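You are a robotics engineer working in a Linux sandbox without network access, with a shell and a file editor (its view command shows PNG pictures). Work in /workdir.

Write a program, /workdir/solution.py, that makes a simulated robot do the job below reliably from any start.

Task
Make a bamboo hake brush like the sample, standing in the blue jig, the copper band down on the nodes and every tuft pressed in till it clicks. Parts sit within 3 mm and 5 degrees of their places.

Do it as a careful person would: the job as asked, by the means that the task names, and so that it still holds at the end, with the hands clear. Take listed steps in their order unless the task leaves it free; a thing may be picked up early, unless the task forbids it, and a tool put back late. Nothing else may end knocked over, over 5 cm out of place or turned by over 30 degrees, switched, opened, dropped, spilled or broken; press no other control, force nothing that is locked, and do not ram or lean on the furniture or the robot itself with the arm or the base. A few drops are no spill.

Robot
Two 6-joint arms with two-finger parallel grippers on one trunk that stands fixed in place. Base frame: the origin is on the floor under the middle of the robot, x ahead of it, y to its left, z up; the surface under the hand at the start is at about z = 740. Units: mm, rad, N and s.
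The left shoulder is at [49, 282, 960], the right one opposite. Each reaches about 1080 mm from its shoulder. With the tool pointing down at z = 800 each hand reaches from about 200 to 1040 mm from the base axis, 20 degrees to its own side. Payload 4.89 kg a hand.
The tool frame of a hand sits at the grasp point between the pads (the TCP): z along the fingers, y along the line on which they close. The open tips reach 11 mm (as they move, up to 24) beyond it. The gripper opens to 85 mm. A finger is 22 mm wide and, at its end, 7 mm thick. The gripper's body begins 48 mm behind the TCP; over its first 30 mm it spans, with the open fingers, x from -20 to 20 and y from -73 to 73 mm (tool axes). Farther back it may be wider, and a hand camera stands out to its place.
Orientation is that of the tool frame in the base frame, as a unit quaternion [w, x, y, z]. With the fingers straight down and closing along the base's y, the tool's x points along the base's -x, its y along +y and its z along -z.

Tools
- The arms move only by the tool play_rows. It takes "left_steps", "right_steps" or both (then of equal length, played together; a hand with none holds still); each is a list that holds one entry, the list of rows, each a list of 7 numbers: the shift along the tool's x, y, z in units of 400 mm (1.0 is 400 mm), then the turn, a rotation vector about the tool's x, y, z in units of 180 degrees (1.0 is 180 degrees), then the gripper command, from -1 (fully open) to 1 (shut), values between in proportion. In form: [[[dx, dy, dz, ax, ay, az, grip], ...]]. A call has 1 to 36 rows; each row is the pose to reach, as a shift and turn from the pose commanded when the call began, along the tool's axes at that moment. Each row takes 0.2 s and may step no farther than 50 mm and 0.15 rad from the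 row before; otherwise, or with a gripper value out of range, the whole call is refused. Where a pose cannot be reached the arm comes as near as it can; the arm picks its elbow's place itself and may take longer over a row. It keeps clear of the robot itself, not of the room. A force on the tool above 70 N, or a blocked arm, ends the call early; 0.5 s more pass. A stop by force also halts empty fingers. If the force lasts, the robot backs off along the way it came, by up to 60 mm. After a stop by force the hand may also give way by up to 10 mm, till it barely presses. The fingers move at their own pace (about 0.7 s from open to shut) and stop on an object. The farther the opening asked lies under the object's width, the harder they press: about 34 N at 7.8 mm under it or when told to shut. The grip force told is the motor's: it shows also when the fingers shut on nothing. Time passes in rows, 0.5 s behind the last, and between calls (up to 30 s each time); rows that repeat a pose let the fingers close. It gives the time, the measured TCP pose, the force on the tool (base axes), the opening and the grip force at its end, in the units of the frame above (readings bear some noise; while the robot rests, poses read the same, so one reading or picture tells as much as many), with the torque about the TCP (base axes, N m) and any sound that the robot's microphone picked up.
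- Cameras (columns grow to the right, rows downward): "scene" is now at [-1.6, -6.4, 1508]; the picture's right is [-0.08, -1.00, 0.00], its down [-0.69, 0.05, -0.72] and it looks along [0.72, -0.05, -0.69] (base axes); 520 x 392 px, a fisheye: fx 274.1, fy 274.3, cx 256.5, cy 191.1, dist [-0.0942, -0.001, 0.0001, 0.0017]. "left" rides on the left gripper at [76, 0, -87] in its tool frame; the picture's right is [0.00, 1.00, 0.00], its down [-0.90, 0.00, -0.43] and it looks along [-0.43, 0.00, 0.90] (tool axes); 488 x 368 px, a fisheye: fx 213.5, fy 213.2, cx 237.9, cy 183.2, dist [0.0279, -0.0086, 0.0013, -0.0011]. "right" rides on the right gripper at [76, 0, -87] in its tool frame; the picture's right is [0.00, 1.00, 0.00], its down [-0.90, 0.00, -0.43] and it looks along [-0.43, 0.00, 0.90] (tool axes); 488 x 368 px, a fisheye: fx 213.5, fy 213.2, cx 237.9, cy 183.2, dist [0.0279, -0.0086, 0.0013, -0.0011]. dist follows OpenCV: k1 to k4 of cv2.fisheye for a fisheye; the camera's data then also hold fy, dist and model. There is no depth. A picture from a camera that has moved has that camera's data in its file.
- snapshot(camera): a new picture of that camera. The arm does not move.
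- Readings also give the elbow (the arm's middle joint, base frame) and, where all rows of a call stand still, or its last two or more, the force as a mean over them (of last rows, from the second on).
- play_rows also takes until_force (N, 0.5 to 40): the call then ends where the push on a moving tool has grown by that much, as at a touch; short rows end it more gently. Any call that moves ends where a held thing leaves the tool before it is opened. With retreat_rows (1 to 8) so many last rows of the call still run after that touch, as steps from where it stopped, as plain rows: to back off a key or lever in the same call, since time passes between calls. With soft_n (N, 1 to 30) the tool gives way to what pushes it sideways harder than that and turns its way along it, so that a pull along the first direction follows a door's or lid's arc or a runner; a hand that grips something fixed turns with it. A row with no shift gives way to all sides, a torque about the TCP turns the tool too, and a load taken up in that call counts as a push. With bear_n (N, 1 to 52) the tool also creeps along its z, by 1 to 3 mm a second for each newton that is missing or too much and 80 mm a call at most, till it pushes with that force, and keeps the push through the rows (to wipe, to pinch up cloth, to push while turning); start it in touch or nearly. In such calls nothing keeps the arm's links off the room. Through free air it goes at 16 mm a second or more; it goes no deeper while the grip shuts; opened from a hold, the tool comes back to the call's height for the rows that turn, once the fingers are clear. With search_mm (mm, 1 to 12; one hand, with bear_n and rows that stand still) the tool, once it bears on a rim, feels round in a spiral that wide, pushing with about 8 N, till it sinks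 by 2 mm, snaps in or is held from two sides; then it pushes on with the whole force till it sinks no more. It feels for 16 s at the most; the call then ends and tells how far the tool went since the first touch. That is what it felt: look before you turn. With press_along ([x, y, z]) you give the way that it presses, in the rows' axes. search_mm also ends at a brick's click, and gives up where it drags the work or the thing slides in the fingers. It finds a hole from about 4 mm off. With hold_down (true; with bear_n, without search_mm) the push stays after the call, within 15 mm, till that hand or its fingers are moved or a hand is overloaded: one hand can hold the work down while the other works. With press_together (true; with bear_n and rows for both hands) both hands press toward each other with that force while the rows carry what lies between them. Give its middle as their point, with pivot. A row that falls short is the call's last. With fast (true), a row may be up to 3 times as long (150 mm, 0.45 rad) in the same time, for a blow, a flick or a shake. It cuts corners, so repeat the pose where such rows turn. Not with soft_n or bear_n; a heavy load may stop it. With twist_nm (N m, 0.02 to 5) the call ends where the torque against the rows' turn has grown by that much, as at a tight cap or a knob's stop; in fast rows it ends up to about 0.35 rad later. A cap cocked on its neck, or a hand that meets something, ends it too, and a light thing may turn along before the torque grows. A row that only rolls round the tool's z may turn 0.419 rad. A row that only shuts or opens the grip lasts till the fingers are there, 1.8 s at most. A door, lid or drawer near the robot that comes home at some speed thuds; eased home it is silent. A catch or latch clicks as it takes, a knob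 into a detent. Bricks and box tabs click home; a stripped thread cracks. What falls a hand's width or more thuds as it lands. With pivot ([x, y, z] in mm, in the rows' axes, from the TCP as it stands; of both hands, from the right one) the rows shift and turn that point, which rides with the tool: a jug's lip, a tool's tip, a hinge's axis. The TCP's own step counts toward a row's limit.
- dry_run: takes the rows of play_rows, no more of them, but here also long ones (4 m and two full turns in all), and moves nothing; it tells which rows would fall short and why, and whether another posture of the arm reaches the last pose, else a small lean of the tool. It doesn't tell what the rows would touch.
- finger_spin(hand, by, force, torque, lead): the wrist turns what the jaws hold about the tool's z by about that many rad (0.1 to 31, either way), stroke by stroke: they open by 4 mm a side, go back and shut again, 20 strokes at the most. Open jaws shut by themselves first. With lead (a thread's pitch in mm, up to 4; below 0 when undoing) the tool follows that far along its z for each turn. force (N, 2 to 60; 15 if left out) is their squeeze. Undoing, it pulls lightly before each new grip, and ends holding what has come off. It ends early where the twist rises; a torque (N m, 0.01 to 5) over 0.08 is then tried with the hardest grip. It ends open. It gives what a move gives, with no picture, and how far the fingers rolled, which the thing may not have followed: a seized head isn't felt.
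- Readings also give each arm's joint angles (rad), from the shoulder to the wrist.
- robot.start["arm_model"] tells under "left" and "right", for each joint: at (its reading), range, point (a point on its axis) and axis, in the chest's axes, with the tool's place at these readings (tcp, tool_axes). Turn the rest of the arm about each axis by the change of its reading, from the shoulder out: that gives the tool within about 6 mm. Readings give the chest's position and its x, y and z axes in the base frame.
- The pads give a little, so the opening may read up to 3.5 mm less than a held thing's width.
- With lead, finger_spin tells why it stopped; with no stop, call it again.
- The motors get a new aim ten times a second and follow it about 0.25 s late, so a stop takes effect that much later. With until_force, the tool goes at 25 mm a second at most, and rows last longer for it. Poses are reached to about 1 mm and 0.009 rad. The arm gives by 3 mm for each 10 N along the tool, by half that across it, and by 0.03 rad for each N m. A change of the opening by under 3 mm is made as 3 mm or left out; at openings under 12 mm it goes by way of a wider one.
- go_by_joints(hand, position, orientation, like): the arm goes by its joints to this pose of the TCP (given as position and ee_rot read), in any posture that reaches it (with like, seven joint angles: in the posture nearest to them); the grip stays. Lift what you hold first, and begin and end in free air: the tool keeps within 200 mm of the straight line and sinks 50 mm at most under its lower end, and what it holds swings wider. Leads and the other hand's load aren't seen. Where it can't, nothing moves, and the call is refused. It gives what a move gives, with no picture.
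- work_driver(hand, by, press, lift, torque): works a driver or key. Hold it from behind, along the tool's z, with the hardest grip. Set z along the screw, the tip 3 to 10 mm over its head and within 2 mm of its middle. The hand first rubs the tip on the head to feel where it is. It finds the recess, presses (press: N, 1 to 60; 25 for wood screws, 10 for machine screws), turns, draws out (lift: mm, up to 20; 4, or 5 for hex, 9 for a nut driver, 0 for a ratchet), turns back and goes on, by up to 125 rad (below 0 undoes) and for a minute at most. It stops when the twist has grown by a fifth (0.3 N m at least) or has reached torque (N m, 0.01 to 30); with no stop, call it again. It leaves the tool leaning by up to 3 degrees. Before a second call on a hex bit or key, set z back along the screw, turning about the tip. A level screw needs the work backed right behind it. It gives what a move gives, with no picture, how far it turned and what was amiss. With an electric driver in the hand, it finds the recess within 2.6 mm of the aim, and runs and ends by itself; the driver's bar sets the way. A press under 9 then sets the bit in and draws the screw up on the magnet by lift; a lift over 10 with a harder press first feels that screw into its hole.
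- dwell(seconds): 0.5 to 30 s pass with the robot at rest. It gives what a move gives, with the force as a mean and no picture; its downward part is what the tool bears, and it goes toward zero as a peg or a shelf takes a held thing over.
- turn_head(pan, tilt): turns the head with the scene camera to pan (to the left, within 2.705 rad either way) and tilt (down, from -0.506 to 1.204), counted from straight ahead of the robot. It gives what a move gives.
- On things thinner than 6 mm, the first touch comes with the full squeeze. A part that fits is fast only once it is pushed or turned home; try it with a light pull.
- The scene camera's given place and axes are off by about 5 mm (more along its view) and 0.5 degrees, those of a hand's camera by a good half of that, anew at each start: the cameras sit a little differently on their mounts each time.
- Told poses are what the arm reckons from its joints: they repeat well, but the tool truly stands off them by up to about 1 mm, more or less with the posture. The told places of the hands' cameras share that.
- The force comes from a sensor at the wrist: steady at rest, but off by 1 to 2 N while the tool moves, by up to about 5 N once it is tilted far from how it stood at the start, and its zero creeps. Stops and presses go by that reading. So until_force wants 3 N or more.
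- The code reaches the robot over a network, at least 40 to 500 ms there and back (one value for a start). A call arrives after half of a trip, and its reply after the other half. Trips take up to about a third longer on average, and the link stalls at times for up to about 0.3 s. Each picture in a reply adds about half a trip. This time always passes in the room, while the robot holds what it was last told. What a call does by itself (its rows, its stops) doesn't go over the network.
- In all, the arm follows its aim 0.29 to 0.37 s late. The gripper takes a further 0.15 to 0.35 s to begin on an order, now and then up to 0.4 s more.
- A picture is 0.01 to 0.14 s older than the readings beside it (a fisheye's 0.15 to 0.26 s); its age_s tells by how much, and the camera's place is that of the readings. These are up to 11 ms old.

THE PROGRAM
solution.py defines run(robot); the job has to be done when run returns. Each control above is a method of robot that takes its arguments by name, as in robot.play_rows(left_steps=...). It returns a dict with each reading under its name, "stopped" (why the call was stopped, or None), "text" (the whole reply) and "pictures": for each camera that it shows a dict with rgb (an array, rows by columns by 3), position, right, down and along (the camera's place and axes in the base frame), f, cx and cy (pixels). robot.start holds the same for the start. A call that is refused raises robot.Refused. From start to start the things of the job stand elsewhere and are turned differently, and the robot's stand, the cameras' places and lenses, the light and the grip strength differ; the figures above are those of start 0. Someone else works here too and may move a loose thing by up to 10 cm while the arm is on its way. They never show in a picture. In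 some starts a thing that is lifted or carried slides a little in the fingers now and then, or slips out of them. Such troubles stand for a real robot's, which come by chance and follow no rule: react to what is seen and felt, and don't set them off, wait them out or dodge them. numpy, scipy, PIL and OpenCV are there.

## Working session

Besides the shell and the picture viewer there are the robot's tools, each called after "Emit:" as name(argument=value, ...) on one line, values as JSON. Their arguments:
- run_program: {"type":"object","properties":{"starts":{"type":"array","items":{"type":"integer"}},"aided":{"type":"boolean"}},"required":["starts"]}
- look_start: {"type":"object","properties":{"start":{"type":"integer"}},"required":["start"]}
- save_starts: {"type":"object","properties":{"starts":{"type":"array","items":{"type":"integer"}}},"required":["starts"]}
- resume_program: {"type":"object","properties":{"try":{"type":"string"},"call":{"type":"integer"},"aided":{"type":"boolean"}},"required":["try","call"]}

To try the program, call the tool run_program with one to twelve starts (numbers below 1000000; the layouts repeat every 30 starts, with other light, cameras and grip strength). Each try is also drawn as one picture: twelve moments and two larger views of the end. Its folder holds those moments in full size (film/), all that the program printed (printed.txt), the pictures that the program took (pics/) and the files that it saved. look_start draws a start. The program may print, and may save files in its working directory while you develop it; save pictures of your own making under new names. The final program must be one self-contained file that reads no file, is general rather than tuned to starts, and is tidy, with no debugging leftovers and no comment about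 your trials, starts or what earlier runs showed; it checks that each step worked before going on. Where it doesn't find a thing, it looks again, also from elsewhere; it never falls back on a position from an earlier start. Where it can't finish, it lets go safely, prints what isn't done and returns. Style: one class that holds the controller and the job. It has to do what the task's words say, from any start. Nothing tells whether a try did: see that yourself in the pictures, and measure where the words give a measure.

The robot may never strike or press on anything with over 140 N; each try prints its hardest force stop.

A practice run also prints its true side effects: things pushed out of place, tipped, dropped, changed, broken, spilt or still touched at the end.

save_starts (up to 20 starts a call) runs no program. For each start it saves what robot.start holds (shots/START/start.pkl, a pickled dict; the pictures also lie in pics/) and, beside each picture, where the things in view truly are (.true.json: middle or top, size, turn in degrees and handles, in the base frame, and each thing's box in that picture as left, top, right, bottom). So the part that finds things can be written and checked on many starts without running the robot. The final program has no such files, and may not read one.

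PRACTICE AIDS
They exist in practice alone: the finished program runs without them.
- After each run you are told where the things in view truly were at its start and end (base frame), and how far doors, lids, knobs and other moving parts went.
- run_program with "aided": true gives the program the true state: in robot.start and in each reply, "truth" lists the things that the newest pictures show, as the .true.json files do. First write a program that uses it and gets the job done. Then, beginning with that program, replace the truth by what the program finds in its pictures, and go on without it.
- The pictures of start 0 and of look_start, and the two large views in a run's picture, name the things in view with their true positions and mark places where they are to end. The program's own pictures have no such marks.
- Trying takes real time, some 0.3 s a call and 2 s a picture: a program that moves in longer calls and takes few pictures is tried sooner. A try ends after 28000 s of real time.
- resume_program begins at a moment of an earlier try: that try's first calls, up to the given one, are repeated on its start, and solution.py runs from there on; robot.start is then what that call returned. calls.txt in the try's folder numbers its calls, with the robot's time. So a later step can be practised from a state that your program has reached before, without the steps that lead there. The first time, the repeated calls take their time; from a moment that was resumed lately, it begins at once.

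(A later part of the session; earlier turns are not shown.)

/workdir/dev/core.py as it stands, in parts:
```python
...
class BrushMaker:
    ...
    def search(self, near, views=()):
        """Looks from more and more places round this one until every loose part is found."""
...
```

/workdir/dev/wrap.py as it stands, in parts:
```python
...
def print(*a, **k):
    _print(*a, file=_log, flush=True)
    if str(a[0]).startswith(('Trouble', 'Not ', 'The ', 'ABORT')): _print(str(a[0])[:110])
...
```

Emit:
run_program(starts=[213,214,215,216,219,222,224,227,230,234,237,239], aided=true)

```text
start 213: the program ran to its end; ended at 438 s after 196 calls; force stops 0; side effects: none; picture: runs/019_start213/film.png
truly, at the start (base frame, mm): walnut butt bar middle [857.0, -31.0, 763.0], turned 88.0 degrees; bamboo pipe middle [660.0, 325.0, 813.0], turned -90.0 degrees; bamboo pipe middle [660.0, 277.0, 813.0], turned -90.0 degrees; bamboo pipe middle [660.0, 229.0, 813.0], turned -90.0 degrees; bamboo pipe middle [660.0, 181.0, 813.0], turned -90.0 degrees; bamboo pipe middle [660.0, 133.0, 813.0], turned -90.0 degrees; copper band middle [777.0, -140.0, 756.0], turned -156.0 degrees; goat hair tuft middle [646.0, -451.0, 773.0], turned 41.0 degrees; goat hair tuft middle [622.0, -345.0, 773.0], turned -63.0 degrees; goat hair tuft middle [660.0, -259.0, 780.0], turned -90.0 degrees; goat hair tuft middle [635.0, -398.0, 773.0], turned 149.0 degrees; goat hair tuft middle [615.0, -96.0, 773.0], turned -81.0 degrees; bamboo sample brush middle [820.0, -320.0, 835.0], turned -90.0 degrees; iron brush jig middle [700.0, -15.0, 762.0], turned -90.0 degrees; brush parts board middle [700.0, -15.0, 758.0], turned -90.0 degrees; yellow painting smock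 middle [739.0, 582.0, 772.0], its own corners (two of the hem, then the upper outer ends) [[734.0, 661.0, 741.0], [744.0, 589.0, 741.0], [641.0, 533.0, 741.0], [816.0, 637.0, 741.0]], the middle of its top edge [717.0, 499.0, 745.0], 20% lying open
truly, at the end (base frame, mm): walnut butt bar middle [700.0, -15.0, 777.0], turned 90.0 degrees; bamboo pipe middle [699.0, 18.0, 827.0], turned -89.0 degrees; bamboo pipe middle [699.0, 2.0, 827.0], turned -90.0 degrees; bamboo pipe middle [700.0, -15.0, 827.0], turned -94.0 degrees; bamboo pipe middle [700.0, -31.0, 827.0], turned -91.0 degrees; bamboo pipe middle [700.0, -47.0, 827.0], turned -89.0 degrees; copper band middle [699.0, -15.0, 846.0], turned -89.0 degrees; goat hair tuft middle [700.0, -47.0, 903.0], turned 45.0 degrees; goat hair tuft middle [700.0, -15.0, 903.0], turned -71.0 degrees; goat hair tuft middle [699.0, 2.0, 903.0], turned -90.0 degrees; goat hair tuft middle [700.0, -31.0, 903.0], turned 147.0 degrees; goat hair tuft middle [699.0, 18.0, 903.0], turned -76.0 degrees; yellow painting smock middle [739.0, 582.0, 772.0], its own corners (two of the hem, then the upper outer ends) [[734.0, 661.0, 741.0], [744.0, 589.0, 741.0], [641.0, 533.0, 741.0], [816.0, 637.0, 741.0]], the middle of its top edge [717.0, 499.0, 745.0], 20% lying open
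The brush is made.

start 214: the program ran to its end; ended at 415 s after 194 calls; force stops 0; side effects: none; picture: runs/019_start214/film.png
truly, at the start (base frame, mm): walnut butt bar middle [683.0, 165.0, 763.0], turned -118.0 degrees; bamboo pipe middle [610.0, 325.0, 813.0], turned -90.0 degrees; bamboo pipe middle [610.0, 277.0, 813.0], turned -90.0 degrees; bamboo pipe middle [610.0, 229.0, 813.0], turned -90.0 degrees; bamboo pipe middle [610.0, 181.0, 813.0], turned -90.0 degrees; bamboo pipe middle [610.0, 133.0, 813.0], turned -90.0 degrees; copper band middle [783.0, -8.0, 756.0], turned 46.0 degrees; goat hair tuft middle [606.0, -408.0, 773.0], turned -37.0 degrees; goat hair tuft middle [610.0, -211.0, 780.0], turned -90.0 degrees; goat hair tuft middle [610.0, -259.0, 780.0], turned -90.0 degrees; goat hair tuft middle [610.0, -307.0, 780.0], turned -90.0 degrees; goat hair tuft middle [610.0, -355.0, 780.0], turned -90.0 degrees; bamboo sample brush middle [770.0, -320.0, 835.0], turned -90.0 degrees; iron brush jig middle [650.0, -15.0, 762.0], turned -90.0 degrees; brush parts board middle [650.0, -15.0, 758.0], turned -90.0 degrees
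truly, at the end (base frame, mm): walnut butt bar middle [650.0, -15.0, 777.0], turned -90.0 degrees; bamboo pipe middle [651.0, 18.0, 827.0], turned -90.0 degrees; bamboo pipe middle [651.0, 2.0, 827.0], turned -83.0 degrees; bamboo pipe middle [651.0, -15.0, 827.0], turned -61.0 degrees; bamboo pipe middle [650.0, -31.0, 827.0], turned -90.0 degrees; bamboo pipe middle [650.0, -48.0, 827.0], turned -90.0 degrees; copper band middle [650.0, -15.0, 846.0], turned 90.0 degrees; goat hair tuft middle [651.0, -48.0, 903.0], turned -37.0 degrees; goat hair tuft middle [651.0, 18.0, 903.0], turned -90.0 degrees; goat hair tuft middle [651.0, 1.0, 903.0], turned -90.0 degrees; goat hair tuft middle [650.0, -15.0, 903.0], turned -90.0 degrees; goat hair tuft middle [650.0, -31.0, 903.0], turned -90.0 degrees; yellow painting smock middle [689.0, 582.0, 772.0], its own corners (two of the hem, then the upper outer ends) [[684.0, 661.0, 741.0], [694.0, 589.0, 741.0], [591.0, 533.0, 741.0], [766.0, 637.0, 741.0]], the middle of its top edge [667.0, 499.0, 745.0], 20% lying open; bamboo sample brush middle [770.0, -320.0, 835.0], turned -90.0 degrees
The brush is made.

start 215: the program ran to its end; ended at 427 s after 194 calls; force stops 0; side effects: none; picture: runs/019_start215/film.png
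truly, at the start (base frame, mm): walnut butt bar middle [858.0, 223.0, 763.0], turned -167.0 degrees; bamboo pipe middle [660.0, 375.0, 813.0], turned -90.0 degrees; bamboo pipe middle [660.0, 327.0, 813.0], turned -90.0 degrees; bamboo pipe middle [660.0, 279.0, 813.0], turned -90.0 degrees; bamboo pipe middle [660.0, 231.0, 813.0], turned -90.0 degrees; bamboo pipe middle [660.0, 183.0, 813.0], turned -90.0 degrees; copper band middle [831.0, -131.0, 756.0], turned -61.0 degrees; goat hair tuft middle [602.0, -38.0, 773.0], turned 154.0 degrees; goat hair tuft middle [656.0, -344.0, 773.0], turned -94.0 degrees; goat hair tuft middle [628.0, -293.0, 773.0], turned -62.0 degrees; goat hair tuft middle [660.0, -257.0, 780.0], turned -90.0 degrees; goat hair tuft middle [647.0, -404.0, 773.0], turned 35.0 degrees; bamboo sample brush middle [820.0, -270.0, 835.0], turned -90.0 degrees; iron brush jig middle [700.0, 35.0, 762.0], turned -90.0 degrees; brush parts board middle [700.0, 35.0, 758.0], turned -90.0 degrees; yellow painting smock middle [739.0, 632.0, 772.0], its own corners (two of the hem, then the upper outer ends) [[734.0, 711.0, 741.0], [744.0, 639.0, 741.0], [641.0, 583.0, 741.0], [816.0, 687.0, 741.0]], the middle of its top edge [717.0, 549.0, 745.0], 20% lying open
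truly, at the end (base frame, mm): walnut butt bar middle [700.0, 35.0, 777.0], turned -90.0 degrees; bamboo pipe middle [700.0, 68.0, 827.0], turned -89.0 degrees; bamboo pipe middle [700.0, 51.0, 827.0], turned -90.0 degrees; bamboo pipe middle [700.0, 35.0, 827.0], turned -90.0 degrees; bamboo pipe middle [701.0, 18.0, 827.0], turned -91.0 degrees; bamboo pipe middle [701.0, 2.0, 827.0], turned -89.0 degrees; copper band middle [700.0, 35.0, 846.0], turned -89.0 degrees; goat hair tuft middle [699.0, 68.0, 903.0], turned 155.0 degrees; goat hair tuft middle [701.0, 18.0, 903.0], turned -94.0 degrees; goat hair tuft middle [700.0, 35.0, 903.0], turned -63.0 degrees; goat hair tuft middle [700.0, 51.0, 903.0], turned -90.0 degrees; goat hair tuft middle [702.0, 3.0, 903.0], turned 38.0 degrees
The brush is made.

start 216: the program ran to its end; ended at 457 s after 208 calls; force stops 0; side effects: none; picture: runs/019_start216/film.png
truly, at the start (base frame, mm): walnut butt bar middle [850.0, 8.0, 763.0], turned 34.0 degrees; bamboo pipe middle [660.0, 375.0, 813.0], turned -90.0 degrees; bamboo pipe middle [660.0, 327.0, 813.0], turned -90.0 degrees; bamboo pipe middle [660.0, 279.0, 813.0], turned -90.0 degrees; bamboo pipe middle [660.0, 231.0, 813.0], turned -90.0 degrees; bamboo pipe middle [660.0, 183.0, 813.0], turned -90.0 degrees; copper band middle [834.0, -89.0, 756.0], turned 32.0 degrees; goat hair tuft middle [591.0, 6.0, 773.0], turned -85.0 degrees; goat hair tuft middle [628.0, -32.0, 773.0], turned -44.0 degrees; goat hair tuft middle [595.0, -53.0, 773.0], turned 77.0 degrees; goat hair tuft middle [634.0, -360.0, 756.0], turned -15.0 degrees; goat hair tuft middle [648.0, -404.0, 773.0], turned -17.0 degrees; bamboo sample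 brush middle [820.0, -270.0, 835.0], turned -90.0 degrees; iron brush jig middle [700.0, 35.0, 762.0], turned -90.0 degrees; brush parts board middle [700.0, 35.0, 758.0], turned -90.0 degrees
truly, at the end (base frame, mm): walnut butt bar middle [699.0, 35.0, 777.0], turned 90.0 degrees; bamboo pipe middle [699.0, 68.0, 827.0], turned -90.0 degrees; bamboo pipe middle [699.0, 51.0, 827.0], turned -89.0 degrees; bamboo pipe middle [699.0, 35.0, 827.0], turned -90.0 degrees; bamboo pipe middle [699.0, 18.0, 827.0], turned -90.0 degrees; bamboo pipe middle [699.0, 2.0, 827.0], turned -89.0 degrees; copper band middle [699.0, 35.0, 846.0], turned 90.0 degrees; goat hair tuft middle [699.0, 51.0, 903.0], turned -84.0 degrees; goat hair tuft middle [699.0, 68.0, 903.0], turned -29.0 degrees; goat hair tuft middle [699.0, 35.0, 903.0], turned 77.0 degrees; goat hair tuft middle [699.0, 18.0, 903.0], turned 0.0 degrees; goat hair tuft middle [700.0, 2.0, 903.0], turned -16.0 degrees
The brush is made.

start 219: the program ran to its end; ended at 436 s after 184 calls; force stops 0; side effects: none; picture: runs/019_start219/film.png
truly, at the start (base frame, mm): walnut butt bar middle [846.0, 130.0, 763.0], turned 165.0 degrees; bamboo pipe middle [660.0, 275.0, 813.0], turned -90.0 degrees; bamboo pipe middle [660.0, 227.0, 813.0], turned -90.0 degrees; bamboo pipe middle [660.0, 179.0, 813.0], turned -90.0 degrees; bamboo pipe middle [660.0, 131.0, 813.0], turned -90.0 degrees; bamboo pipe middle [660.0, 83.0, 813.0], turned -90.0 degrees; copper band middle [842.0, -96.0, 756.0], turned -86.0 degrees; goat hair tuft middle [568.0, -132.0, 773.0], turned 85.0 degrees; goat hair tuft middle [660.0, -261.0, 780.0], turned -90.0 degrees; goat hair tuft middle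 [647.0, -176.0, 773.0], turned 54.0 degrees; goat hair tuft middle [635.0, -435.0, 773.0], turned 1.0 degrees; goat hair tuft middle [660.0, -405.0, 780.0], turned -90.0 degrees; bamboo sample brush middle [820.0, -370.0, 835.0], turned -90.0 degrees; iron brush jig middle [700.0, -65.0, 762.0], turned -90.0 degrees; brush parts board middle [700.0, -65.0, 758.0], turned -90.0 degrees
truly, at the end (base frame, mm): walnut butt bar middle [699.0, -64.0, 777.0], turned 90.0 degrees; bamboo pipe middle [699.0, -32.0, 827.0], turned -91.0 degrees; bamboo pipe middle [699.0, -48.0, 827.0], turned -90.0 degrees; bamboo pipe middle [699.0, -64.0, 827.0], turned -90.0 degrees; bamboo pipe middle [699.0, -81.0, 827.0], turned -89.0 degrees; bamboo pipe middle [700.0, -97.0, 827.0], turned -90.0 degrees; copper band middle [699.0, -64.0, 846.0], turned -89.0 degrees; goat hair tuft middle [699.0, -48.0, 903.0], turned 84.0 degrees; goat hair tuft middle [699.0, -64.0, 903.0], turned -90.0 degrees; goat hair tuft middle [699.0, -32.0, 903.0], turned 52.0 degrees; goat hair tuft middle [700.0, -97.0, 903.0], turned 1.0 degrees; goat hair tuft middle [700.0, -81.0, 903.0], turned -90.0 degrees; yellow painting smock middle [739.0, 532.0, 772.0], its own corners (two of the hem, then the upper outer ends) [[734.0, 611.0, 741.0], [744.0, 539.0, 741.0], [641.0, 483.0, 741.0], [816.0, 587.0, 741.0]], the middle of its top edge [717.0, 449.0, 745.0], 20% lying open
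The brush is made.

start 222: the program ran to its end; ended at 485 s after 217 calls; force stops 0; side effects: none; picture: runs/019_start222/film.png
truly, at the start (base frame, mm): walnut butt bar middle [787.0, -95.0, 763.0], turned 24.0 degrees; bamboo pipe middle [610.0, 375.0, 813.0], turned -90.0 degrees; bamboo pipe middle [610.0, 327.0, 813.0], turned -90.0 degrees; bamboo pipe middle [610.0, 279.0, 813.0], turned -90.0 degrees; bamboo pipe middle [610.0, 231.0, 813.0], turned -90.0 degrees; bamboo pipe middle [610.0, 183.0, 813.0], turned -90.0 degrees; copper band middle [814.0, 44.0, 756.0], turned 108.0 degrees; goat hair tuft middle [569.0, -15.0, 773.0], turned -106.0 degrees; goat hair tuft middle [601.0, -56.0, 756.0], turned -167.0 degrees; goat hair tuft middle [570.0, -48.0, 773.0], turned 51.0 degrees; goat hair tuft middle [531.0, -4.0, 773.0], turned 124.0 degrees; goat hair tuft middle [580.0, -289.0, 773.0], turned 115.0 degrees; iron brush jig middle [650.0, 35.0, 762.0], turned -90.0 degrees; bamboo sample brush middle [770.0, -270.0, 835.0], turned -90.0 degrees; brush parts board middle [650.0, 35.0, 758.0], turned -90.0 degrees
truly, at the end (base frame, mm): walnut butt bar middle [650.0, 35.0, 777.0], turned 90.0 degrees; bamboo pipe middle [651.0, 68.0, 827.0], turned -87.0 degrees; bamboo pipe middle [651.0, 52.0, 827.0], turned -90.0 degrees; bamboo pipe middle [651.0, 35.0, 827.0], turned -92.0 degrees; bamboo pipe middle [651.0, 18.0, 827.0], turned -91.0 degrees; bamboo pipe middle [651.0, 2.0, 827.0], turned -95.0 degrees; copper band middle [651.0, 35.0, 846.0], turned 90.0 degrees; goat hair tuft middle [651.0, 52.0, 903.0], turned -75.0 degrees; goat hair tuft middle [651.0, 18.0, 903.0], turned -135.0 degrees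; goat hair tuft middle [651.0, 35.0, 903.0], turned 46.0 degrees; goat hair tuft middle [651.0, 68.0, 903.0], turned -172.0 degrees; goat hair tuft middle [651.0, 2.0, 903.0], turned 107.0 degrees; yellow painting smock middle [689.0, 632.0, 772.0], its own corners (two of the hem, then the upper outer ends) [[684.0, 711.0, 741.0], [694.0, 639.0, 741.0], [591.0, 583.0, 741.0], [766.0, 687.0, 741.0]], the middle of its top edge [667.0, 549.0, 745.0], 20% lying open
The brush is made.

start 224: the program ran to its end; ended at 372 s after 183 calls; force stops 0; side effects: none; picture: runs/019_start224/film.png
truly, at the start (base frame, mm): walnut butt bar middle [777.0, -3.0, 763.0], turned -10.0 degrees; bamboo pipe middle [610.0, 325.0, 813.0], turned -90.0 degrees; bamboo pipe middle [610.0, 277.0, 813.0], turned -90.0 degrees; bamboo pipe middle [610.0, 229.0, 813.0], turned -90.0 degrees; bamboo pipe middle [610.0, 181.0, 813.0], turned -90.0 degrees; bamboo pipe middle [610.0, 133.0, 813.0], turned -90.0 degrees; copper band middle [681.0, -209.0, 756.0], turned 33.0 degrees; goat hair tuft middle [556.0, -41.0, 773.0], turned 170.0 degrees; goat hair tuft middle [513.0, -56.0, 773.0], turned -166.0 degrees; goat hair tuft middle [610.0, -259.0, 780.0], turned -90.0 degrees; goat hair tuft middle [561.0, -104.0, 773.0], turned -60.0 degrees; goat hair tuft middle [592.0, -402.0, 773.0], turned 88.0 degrees; bamboo sample brush middle [770.0, -320.0, 835.0], turned -90.0 degrees; iron brush jig middle [650.0, -15.0, 762.0], turned -90.0 degrees; brush parts board middle [650.0, -15.0, 758.0], turned -90.0 degrees
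truly, at the end (base frame, mm): walnut butt bar middle [650.0, -15.0, 777.0], turned -90.0 degrees; bamboo pipe middle [650.0, 18.0, 827.0], turned -92.0 degrees; bamboo pipe middle [650.0, 2.0, 827.0], turned -90.0 degrees; bamboo pipe middle [650.0, -15.0, 827.0], turned -90.0 degrees; bamboo pipe middle [650.0, -31.0, 827.0], turned -90.0 degrees; bamboo pipe middle [650.0, -48.0, 827.0], turned -90.0 degrees; copper band middle [650.0, -15.0, 846.0], turned 90.0 degrees; goat hair tuft middle [650.0, 18.0, 903.0], turned 168.0 degrees; goat hair tuft middle [650.0, -15.0, 903.0], turned -166.0 degrees; goat hair tuft middle [650.0, -31.0, 903.0], turned -90.0 degrees; goat hair tuft middle [650.0, 2.0, 903.0], turned -60.0 degrees; goat hair tuft middle [651.0, -48.0, 903.0], turned 88.0 degrees; yellow painting smock middle [689.0, 582.0, 772.0], its own corners (two of the hem, then the upper outer ends) [[684.0, 661.0, 741.0], [694.0, 589.0, 741.0], [591.0, 533.0, 741.0], [766.0, 637.0, 741.0]], the middle of its top edge [667.0, 499.0, 745.0], 20% lying open; bamboo sample brush middle [770.0, -320.0, 835.0], turned -90.0 degrees
The brush is made.

start 227: the program ran to its end; ended at 415 s after 183 calls; force stops 0; side effects: none; picture: runs/019_start227/film.png
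truly, at the start (base frame, mm): walnut butt bar middle [760.0, -173.0, 763.0], turned 22.0 degrees; bamboo pipe middle [610.0, 225.0, 813.0], turned -90.0 degrees; bamboo pipe middle [610.0, 177.0, 813.0], turned -90.0 degrees; bamboo pipe middle [610.0, 129.0, 813.0], turned -90.0 degrees; bamboo pipe middle [610.0, 81.0, 813.0], turned -90.0 degrees; bamboo pipe middle [610.0, 33.0, 813.0], turned -90.0 degrees; copper band middle [768.0, 10.0, 756.0], turned -173.0 degrees; goat hair tuft middle [577.0, -505.0, 773.0], turned 100.0 degrees; goat hair tuft middle [610.0, -311.0, 780.0], turned -90.0 degrees; goat hair tuft middle [514.0, -165.0, 773.0], turned 119.0 degrees; goat hair tuft middle [611.0, -519.0, 773.0], turned 25.0 degrees; goat hair tuft middle [610.0, -455.0, 780.0], turned -90.0 degrees; bamboo sample brush middle [770.0, -420.0, 835.0], turned -90.0 degrees; iron brush jig middle [650.0, -115.0, 762.0], turned -90.0 degrees; brush parts board middle [650.0, -115.0, 758.0], turned -90.0 degrees; yellow painting smock middle [689.0, 482.0, 772.0], its own corners (two of the hem, then the upper outer ends) [[684.0, 561.0, 741.0], [694.0, 489.0, 741.0], [591.0, 433.0, 741.0], [766.0, 537.0, 741.0]], the middle of its top edge [667.0, 399.0, 745.0], 20% lying open
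truly, at the end (base frame, mm): walnut butt bar middle [649.0, -116.0, 777.0], turned 90.0 degrees; bamboo pipe middle [649.0, -83.0, 827.0], turned -91.0 degrees; bamboo pipe middle [649.0, -99.0, 827.0], turned -90.0 degrees; bamboo pipe middle [649.0, -116.0, 827.0], turned -90.0 degrees; bamboo pipe middle [649.0, -132.0, 827.0], turned -93.0 degrees; bamboo pipe middle [649.0, -148.0, 827.0], turned -93.0 degrees; copper band middle [649.0, -116.0, 846.0], turned -90.0 degrees; goat hair tuft middle [649.0, -133.0, 903.0], turned 80.0 degrees; goat hair tuft middle [649.0, -99.0, 903.0], turned -90.0 degrees; goat hair tuft middle [649.0, -83.0, 903.0], turned 118.0 degrees; goat hair tuft middle [649.0, -148.0, 903.0], turned 21.0 degrees; goat hair tuft middle [649.0, -116.0, 903.0], turned -90.0 degrees; yellow painting smock middle [689.0, 482.0, 772.0], its own corners (two of the hem, then the upper outer ends) [[684.0, 561.0, 741.0], [694.0, 489.0, 741.0], [591.0, 433.0, 741.0], [766.0, 537.0, 741.0]], the middle of its top edge [667.0, 399.0, 745.0], 20% lying open; bamboo sample brush middle [770.0, -420.0, 835.0], turned -90.0 degrees
The brush is made.

start 230: the program ran to its end; ended at 427 s after 189 calls; force stops 0; side effects: none; picture: runs/019_start230/film.png
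truly, at the start (base frame, mm): walnut butt bar middle [870.0, 176.0, 763.0], turned -143.0 degrees; bamboo pipe middle [710.0, 375.0, 813.0], turned -90.0 degrees; bamboo pipe middle [710.0, 327.0, 813.0], turned -90.0 degrees; bamboo pipe middle [710.0, 279.0, 813.0], turned -90.0 degrees; bamboo pipe middle [710.0, 231.0, 813.0], turned -90.0 degrees; bamboo pipe middle [710.0, 183.0, 813.0], turned -90.0 degrees; copper band middle [854.0, -88.0, 756.0], turned -19.0 degrees; goat hair tuft middle [633.0, -18.0, 773.0], turned -119.0 degrees; goat hair tuft middle [619.0, -55.0, 773.0], turned 156.0 degrees; goat hair tuft middle [653.0, -52.0, 773.0], turned -118.0 degrees; goat hair tuft middle [710.0, -257.0, 780.0], turned -90.0 degrees; goat hair tuft middle [703.0, -352.0, 773.0], turned -166.0 degrees; bamboo sample brush middle [870.0, -270.0, 835.0], turned -90.0 degrees; iron brush jig middle [750.0, 35.0, 762.0], turned -90.0 degrees; brush parts board middle [750.0, 35.0, 758.0], turned -90.0 degrees
truly, at the end (base frame, mm): walnut butt bar middle [750.0, 36.0, 777.0], turned -90.0 degrees; bamboo pipe middle [751.0, 69.0, 827.0], turned -68.0 degrees; bamboo pipe middle [751.0, 52.0, 827.0], turned -90.0 degrees; bamboo pipe middle [750.0, 36.0, 827.0], turned -112.0 degrees; bamboo pipe middle [750.0, 19.0, 827.0], turned -90.0 degrees; bamboo pipe middle [750.0, 3.0, 827.0], turned -90.0 degrees; copper band middle [750.0, 36.0, 846.0], turned -90.0 degrees; goat hair tuft middle [751.0, 69.0, 903.0], turned -119.0 degrees; goat hair tuft middle [751.0, 36.0, 903.0], turned 157.0 degrees; goat hair tuft middle [750.0, 52.0, 903.0], turned -74.0 degrees; goat hair tuft middle [750.0, 19.0, 903.0], turned -90.0 degrees; goat hair tuft middle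 [751.0, 3.0, 903.0], turned -166.0 degrees
The brush is made.

start 234: the program ran to its end; ended at 457 s after 189 calls; force stops 0; side effects: none; picture: runs/019_start234/film.png
truly, at the start (base frame, mm): walnut butt bar middle [868.0, -65.0, 763.0], turned -94.0 degrees; bamboo pipe middle [660.0, 275.0, 813.0], turned -90.0 degrees; bamboo pipe middle [660.0, 227.0, 813.0], turned -90.0 degrees; bamboo pipe middle [660.0, 179.0, 813.0], turned -90.0 degrees; bamboo pipe middle [660.0, 131.0, 813.0], turned -90.0 degrees; bamboo pipe middle [660.0, 83.0, 813.0], turned -90.0 degrees; copper band middle [800.0, -13.0, 756.0], turned -88.0 degrees; goat hair tuft middle [601.0, -90.0, 773.0], turned -2.0 degrees; goat hair tuft middle [657.0, -176.0, 773.0], turned -37.0 degrees; goat hair tuft middle [660.0, -309.0, 780.0], turned -90.0 degrees; goat hair tuft middle [628.0, -381.0, 773.0], turned -122.0 degrees; goat hair tuft middle [654.0, -462.0, 773.0], turned 98.0 degrees; yellow painting smock middle [739.0, 532.0, 772.0], its own corners (two of the hem, then the upper outer ends) [[734.0, 611.0, 741.0], [744.0, 539.0, 741.0], [641.0, 483.0, 741.0], [816.0, 587.0, 741.0]], the middle of its top edge [717.0, 449.0, 745.0], 20% lying open; iron brush jig middle [700.0, -65.0, 762.0], turned -90.0 degrees; brush parts board middle [700.0, -65.0, 758.0], turned -90.0 degrees; bamboo sample brush middle [820.0, -370.0, 835.0], turned -90.0 degrees
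truly, at the end (base frame, mm): walnut butt bar middle [700.0, -65.0, 777.0], turned -90.0 degrees; bamboo pipe middle [699.0, -32.0, 827.0], turned -91.0 degrees; bamboo pipe middle [699.0, -48.0, 827.0], turned -91.0 degrees; bamboo pipe middle [699.0, -65.0, 827.0], turned -91.0 degrees; bamboo pipe middle [699.0, -81.0, 827.0], turned -90.0 degrees; bamboo pipe middle [700.0, -98.0, 827.0], turned -92.0 degrees; copper band middle [699.0, -65.0, 846.0], turned -90.0 degrees; goat hair tuft middle [699.0, -32.0, 903.0], turned -3.0 degrees; goat hair tuft middle [699.0, -48.0, 903.0], turned -40.0 degrees; goat hair tuft middle [699.0, -65.0, 903.0], turned -67.0 degrees; goat hair tuft middle [700.0, -81.0, 903.0], turned -123.0 degrees; goat hair tuft middle [700.0, -98.0, 903.0], turned 110.0 degrees; yellow painting smock middle [739.0, 532.0, 772.0], its own corners (two of the hem, then the upper outer ends) [[734.0, 611.0, 741.0], [744.0, 539.0, 741.0], [641.0, 483.0, 741.0], [816.0, 587.0, 741.0]], the middle of its top edge [717.0, 449.0, 745.0], 20% lying open
The brush is made.

start 237: the program ran to its end; ended at 398 s after 190 calls; force stops 0; side effects: none; picture: runs/019_start237/film.png
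truly, at the start (base frame, mm): walnut butt bar middle [724.0, 89.0, 763.0], turned 90.0 degrees; bamboo pipe middle [610.0, 425.0, 813.0], turned -90.0 degrees; bamboo pipe middle [610.0, 377.0, 813.0], turned -90.0 degrees; bamboo pipe middle [610.0, 329.0, 813.0], turned -90.0 degrees; bamboo pipe middle [610.0, 281.0, 813.0], turned -90.0 degrees; bamboo pipe middle [610.0, 233.0, 813.0], turned -90.0 degrees; copper band middle [730.0, -99.0, 756.0], turned 83.0 degrees; goat hair tuft middle [564.0, 56.0, 773.0], turned 110.0 degrees; goat hair tuft middle [610.0, -111.0, 780.0], turned -90.0 degrees; goat hair tuft middle [576.0, -316.0, 773.0], turned -141.0 degrees; goat hair tuft middle [574.0, -235.0, 773.0], turned -123.0 degrees; goat hair tuft middle [610.0, -255.0, 780.0], turned -90.0 degrees; bamboo sample brush middle [770.0, -220.0, 835.0], turned -90.0 degrees; iron brush jig middle [650.0, 85.0, 762.0], turned -90.0 degrees; brush parts board middle [650.0, 85.0, 758.0], turned -90.0 degrees
truly, at the end (base frame, mm): walnut butt bar middle [650.0, 85.0, 777.0], turned 90.0 degrees; bamboo pipe middle [649.0, 118.0, 827.0], turned -87.0 degrees; bamboo pipe middle [650.0, 101.0, 827.0], turned -89.0 degrees; bamboo pipe middle [650.0, 85.0, 827.0], turned -89.0 degrees; bamboo pipe middle [650.0, 68.0, 827.0], turned -90.0 degrees; bamboo pipe middle [650.0, 52.0, 827.0], turned -86.0 degrees; copper band middle [650.0, 85.0, 846.0], turned 91.0 degrees; goat hair tuft middle [649.0, 118.0, 903.0], turned 159.0 degrees; goat hair tuft middle [650.0, 101.0, 903.0], turned -89.0 degrees; goat hair tuft middle [650.0, 52.0, 903.0], turned -137.0 degrees; goat hair tuft middle [650.0, 85.0, 903.0], turned -136.0 degrees; goat hair tuft middle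 [650.0, 68.0, 903.0], turned -90.0 degrees; yellow painting smock middle [689.0, 682.0, 772.0], its own corners (two of the hem, then the upper outer ends) [[684.0, 761.0, 741.0], [694.0, 689.0, 741.0], [591.0, 633.0, 741.0], [766.0, 737.0, 741.0]], the middle of its top edge [667.0, 599.0, 745.0], 20% lying open
The brush is made.

start 239: the program ran to its end; ended at 498 s after 215 calls; force stops 0; side effects: none; picture: runs/019_start239/film.png
truly, at the start (base frame, mm): walnut butt bar middle [730.0, 137.0, 763.0], turned -68.0 degrees; bamboo pipe middle [660.0, 275.0, 813.0], turned -90.0 degrees; bamboo pipe middle [660.0, 227.0, 813.0], turned -90.0 degrees; bamboo pipe middle [660.0, 179.0, 813.0], turned -90.0 degrees; bamboo pipe middle [660.0, 131.0, 813.0], turned -90.0 degrees; bamboo pipe middle [660.0, 83.0, 813.0], turned -90.0 degrees; copper band middle [833.0, -170.0, 756.0], turned 163.0 degrees; goat hair tuft middle [604.0, -89.0, 773.0], turned 117.0 degrees; goat hair tuft middle [661.0, -494.0, 773.0], turned 150.0 degrees; goat hair tuft middle [660.0, -309.0, 780.0], turned -90.0 degrees; goat hair tuft middle [660.0, -357.0, 780.0], turned -90.0 degrees; goat hair tuft middle [660.0, -405.0, 780.0], turned -90.0 degrees; bamboo sample brush middle [820.0, -370.0, 835.0], turned -90.0 degrees; iron brush jig middle [700.0, -65.0, 762.0], turned -90.0 degrees; brush parts board middle [700.0, -65.0, 758.0], turned -90.0 degrees
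truly, at the end (base frame, mm): walnut butt bar middle [699.0, -65.0, 777.0], turned -90.0 degrees; bamboo pipe middle [699.0, -32.0, 827.0], turned -89.0 degrees; bamboo pipe middle [699.0, -49.0, 827.0], turned -90.0 degrees; bamboo pipe middle [699.0, -66.0, 827.0], turned -89.0 degrees; bamboo pipe middle [699.0, -82.0, 827.0], turned -88.0 degrees; bamboo pipe middle [699.0, -98.0, 827.0], turned -90.0 degrees; copper band middle [699.0, -66.0, 846.0], turned 90.0 degrees; goat hair tuft middle [699.0, -32.0, 903.0], turned 97.0 degrees; goat hair tuft middle [699.0, -98.0, 903.0], turned 150.0 degrees; goat hair tuft middle [699.0, -49.0, 903.0], turned -90.0 degrees; goat hair tuft middle [699.0, -66.0, 903.0], turned -90.0 degrees; goat hair tuft middle [699.0, -82.0, 903.0], turned -110.0 degrees; yellow painting smock middle [739.0, 532.0, 772.0], its own corners (two of the hem, then the upper outer ends) [[734.0, 611.0, 741.0], [744.0, 539.0, 741.0], [641.0, 483.0, 741.0], [816.0, 587.0, 741.0]], the middle of its top edge [717.0, 449.0, 745.0], 20% lying open
Trouble: the part slipped out of the fingers.
The brush is made.
```

```bash
cd /workdir; for d in runs/019_start*; do echo "$d snaps $(grep -c snap $d/log.txt) thuds $(grep -c thud $d/log.txt) inserts $(grep -c 'touch 4 ' $d/log.txt) slid $(grep -c 'held.*SLID' $d/log.txt) repick $(grep -c 'picked False' $d/log.txt) presses $(grep -c 'touch 2[08] ' $d/log.txt)"; done; grep -H "SLID" runs/019*/log.txt | grep -v touch | cut -c1-190; grep -H "remeasure.* tuft" runs/019*/log.txt | awk '{print $NF}' | sort | uniq -c;  grep -H "touch 4 " runs/019*/log.txt | python3 -c "
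import sys,re
for l in sys.stdin:
    v=[float(x) for x in re.search(r'tool \[(.*?)\]',l)[1].split()]
    if abs(v[2])>2.5: print(l[5:170].strip())
"
```

```text
runs/019_start213 snaps 5 thuds 0 inserts 12 slid 0 repick 2 presses 2
runs/019_start214 snaps 5 thuds 0 inserts 12 slid 0 repick 0 presses 0
runs/019_start215 snaps 5 thuds 0 inserts 14 slid 0 repick 1 presses 0
runs/019_start216 snaps 5 thuds 0 inserts 12 slid 0 repick 0 presses 0
runs/019_start219 snaps 5 thuds 0 inserts 12 slid 0 repick 0 presses 0
runs/019_start222 snaps 5 thuds 0 inserts 12 slid 0 repick 0 presses 3
runs/019_start224 snaps 5 thuds 0 inserts 12 slid 0 repick 0 presses 0
runs/019_start227 snaps 5 thuds 0 inserts 12 slid 0 repick 0 presses 0
runs/019_start230 snaps 5 thuds 0 inserts 14 slid 0 repick 0 presses 0
runs/019_start234 snaps 5 thuds 0 inserts 14 slid 0 repick 0 presses 0
runs/019_start237 snaps 5 thuds 0 inserts 12 slid 0 repick 1 presses 0
runs/019_start239 snaps 5 thuds 0 inserts 12 slid 0 repick 3 presses 0
runs/019_start239/log.txt: 141.1 #58     !!SLID bar [-54.23 -22.29  68.8 ] tilt 0 w 0.0 16.5 
     60 0
      1 1
019_start215/log.txt: 112.7 #48     touch 4 True tool [ 0.52 -0.09  9.23] F [-0.4  1.  -0.2]  | est-true [-0.5  0.9 -0.5] yaw -90.0 tilt 0
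019_start215/log.txt: 118.9 #51     touch 4 True tool [ 0.85  0.07 10.38] F [-0.5  1.   0.5]  | est-true [-0.2  0.2 -0.3] yaw -90.0 tilt 0
019_start215/log.txt: 243.4 #111     touch 4 True tool [ 0.79 -0.45 21.75] F [-0.5  0.3  0.4]  | est-true [-0.3 -1.  -1. ] yaw -90.0 tilt 0
019_start219/log.txt: 241.1 #102     touch 4 True tool [-0.21  0.05 21.92] F [0.7 0.2 0.2]  | est-true [-0.9 -0.5 -1.4] yaw -90.0 tilt 0
019_start227/log.txt: 162.4 #68     touch 4 True tool [-0.53 -0.35 22.1 ] F [-0.1 -0.  -0.6]  | est-true [ 0.5  0.6 -0.4] yaw -90.0 tilt 0
019_start230/log.txt: 235.5 #102     touch 4 True tool [ 0.72  0.35 23.41] F [ 0.9 -0.3  1.7]  | est-true [ 0. -1. -1.] yaw -68.0 tilt 1
019_start230/log.txt: 238.9 #104     touch 4 True tool [-0.18 -0.45 23.31] F [ 0.8 -0.4  2. ]  | est-true [ 0.1 -1.4 -1.1] yaw -68.0 tilt 1
019_start230/log.txt: 242.5 #106     touch 4 True tool [-0.38 -0.45 21.41] F [-0.2 -0.5  0.1]  | est-true [ 0.1 -1.3 -1. ] yaw -68.0 tilt 1
019_start234/log.txt: 118.2 #44     touch 4 True tool [-0.13  0.83  9.5 ] F [-1.9  -0.51 -0.5 ]  | est-true [-0.1  0.9 -0.2] yaw -90.0 tilt 0
019_start234/log.txt: 125.2 #47     touch 4 True tool [ 0.68  0.1  10.2 ] F [-0.7  0.7 -0.1]  | est-true [ 0.8  0.4 -0.5] yaw -90.0 tilt 0
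019_start237/log.txt: 153.7 #71     touch 4 True tool [-0.33  0.42 22.  ] F [-0.1 -0.4 -0.5]  | est-true [-1.6 -0.4 -0.6] yaw -90.0 tilt 0
019_start237/log.txt: 198.2 #94     touch 4 True tool [-0.49 -0.15 17.14] F [ 0.8 -0.1  0.2]  | est-true [-0.9 -1.2 -0.5] yaw -90.0 tilt 0
```

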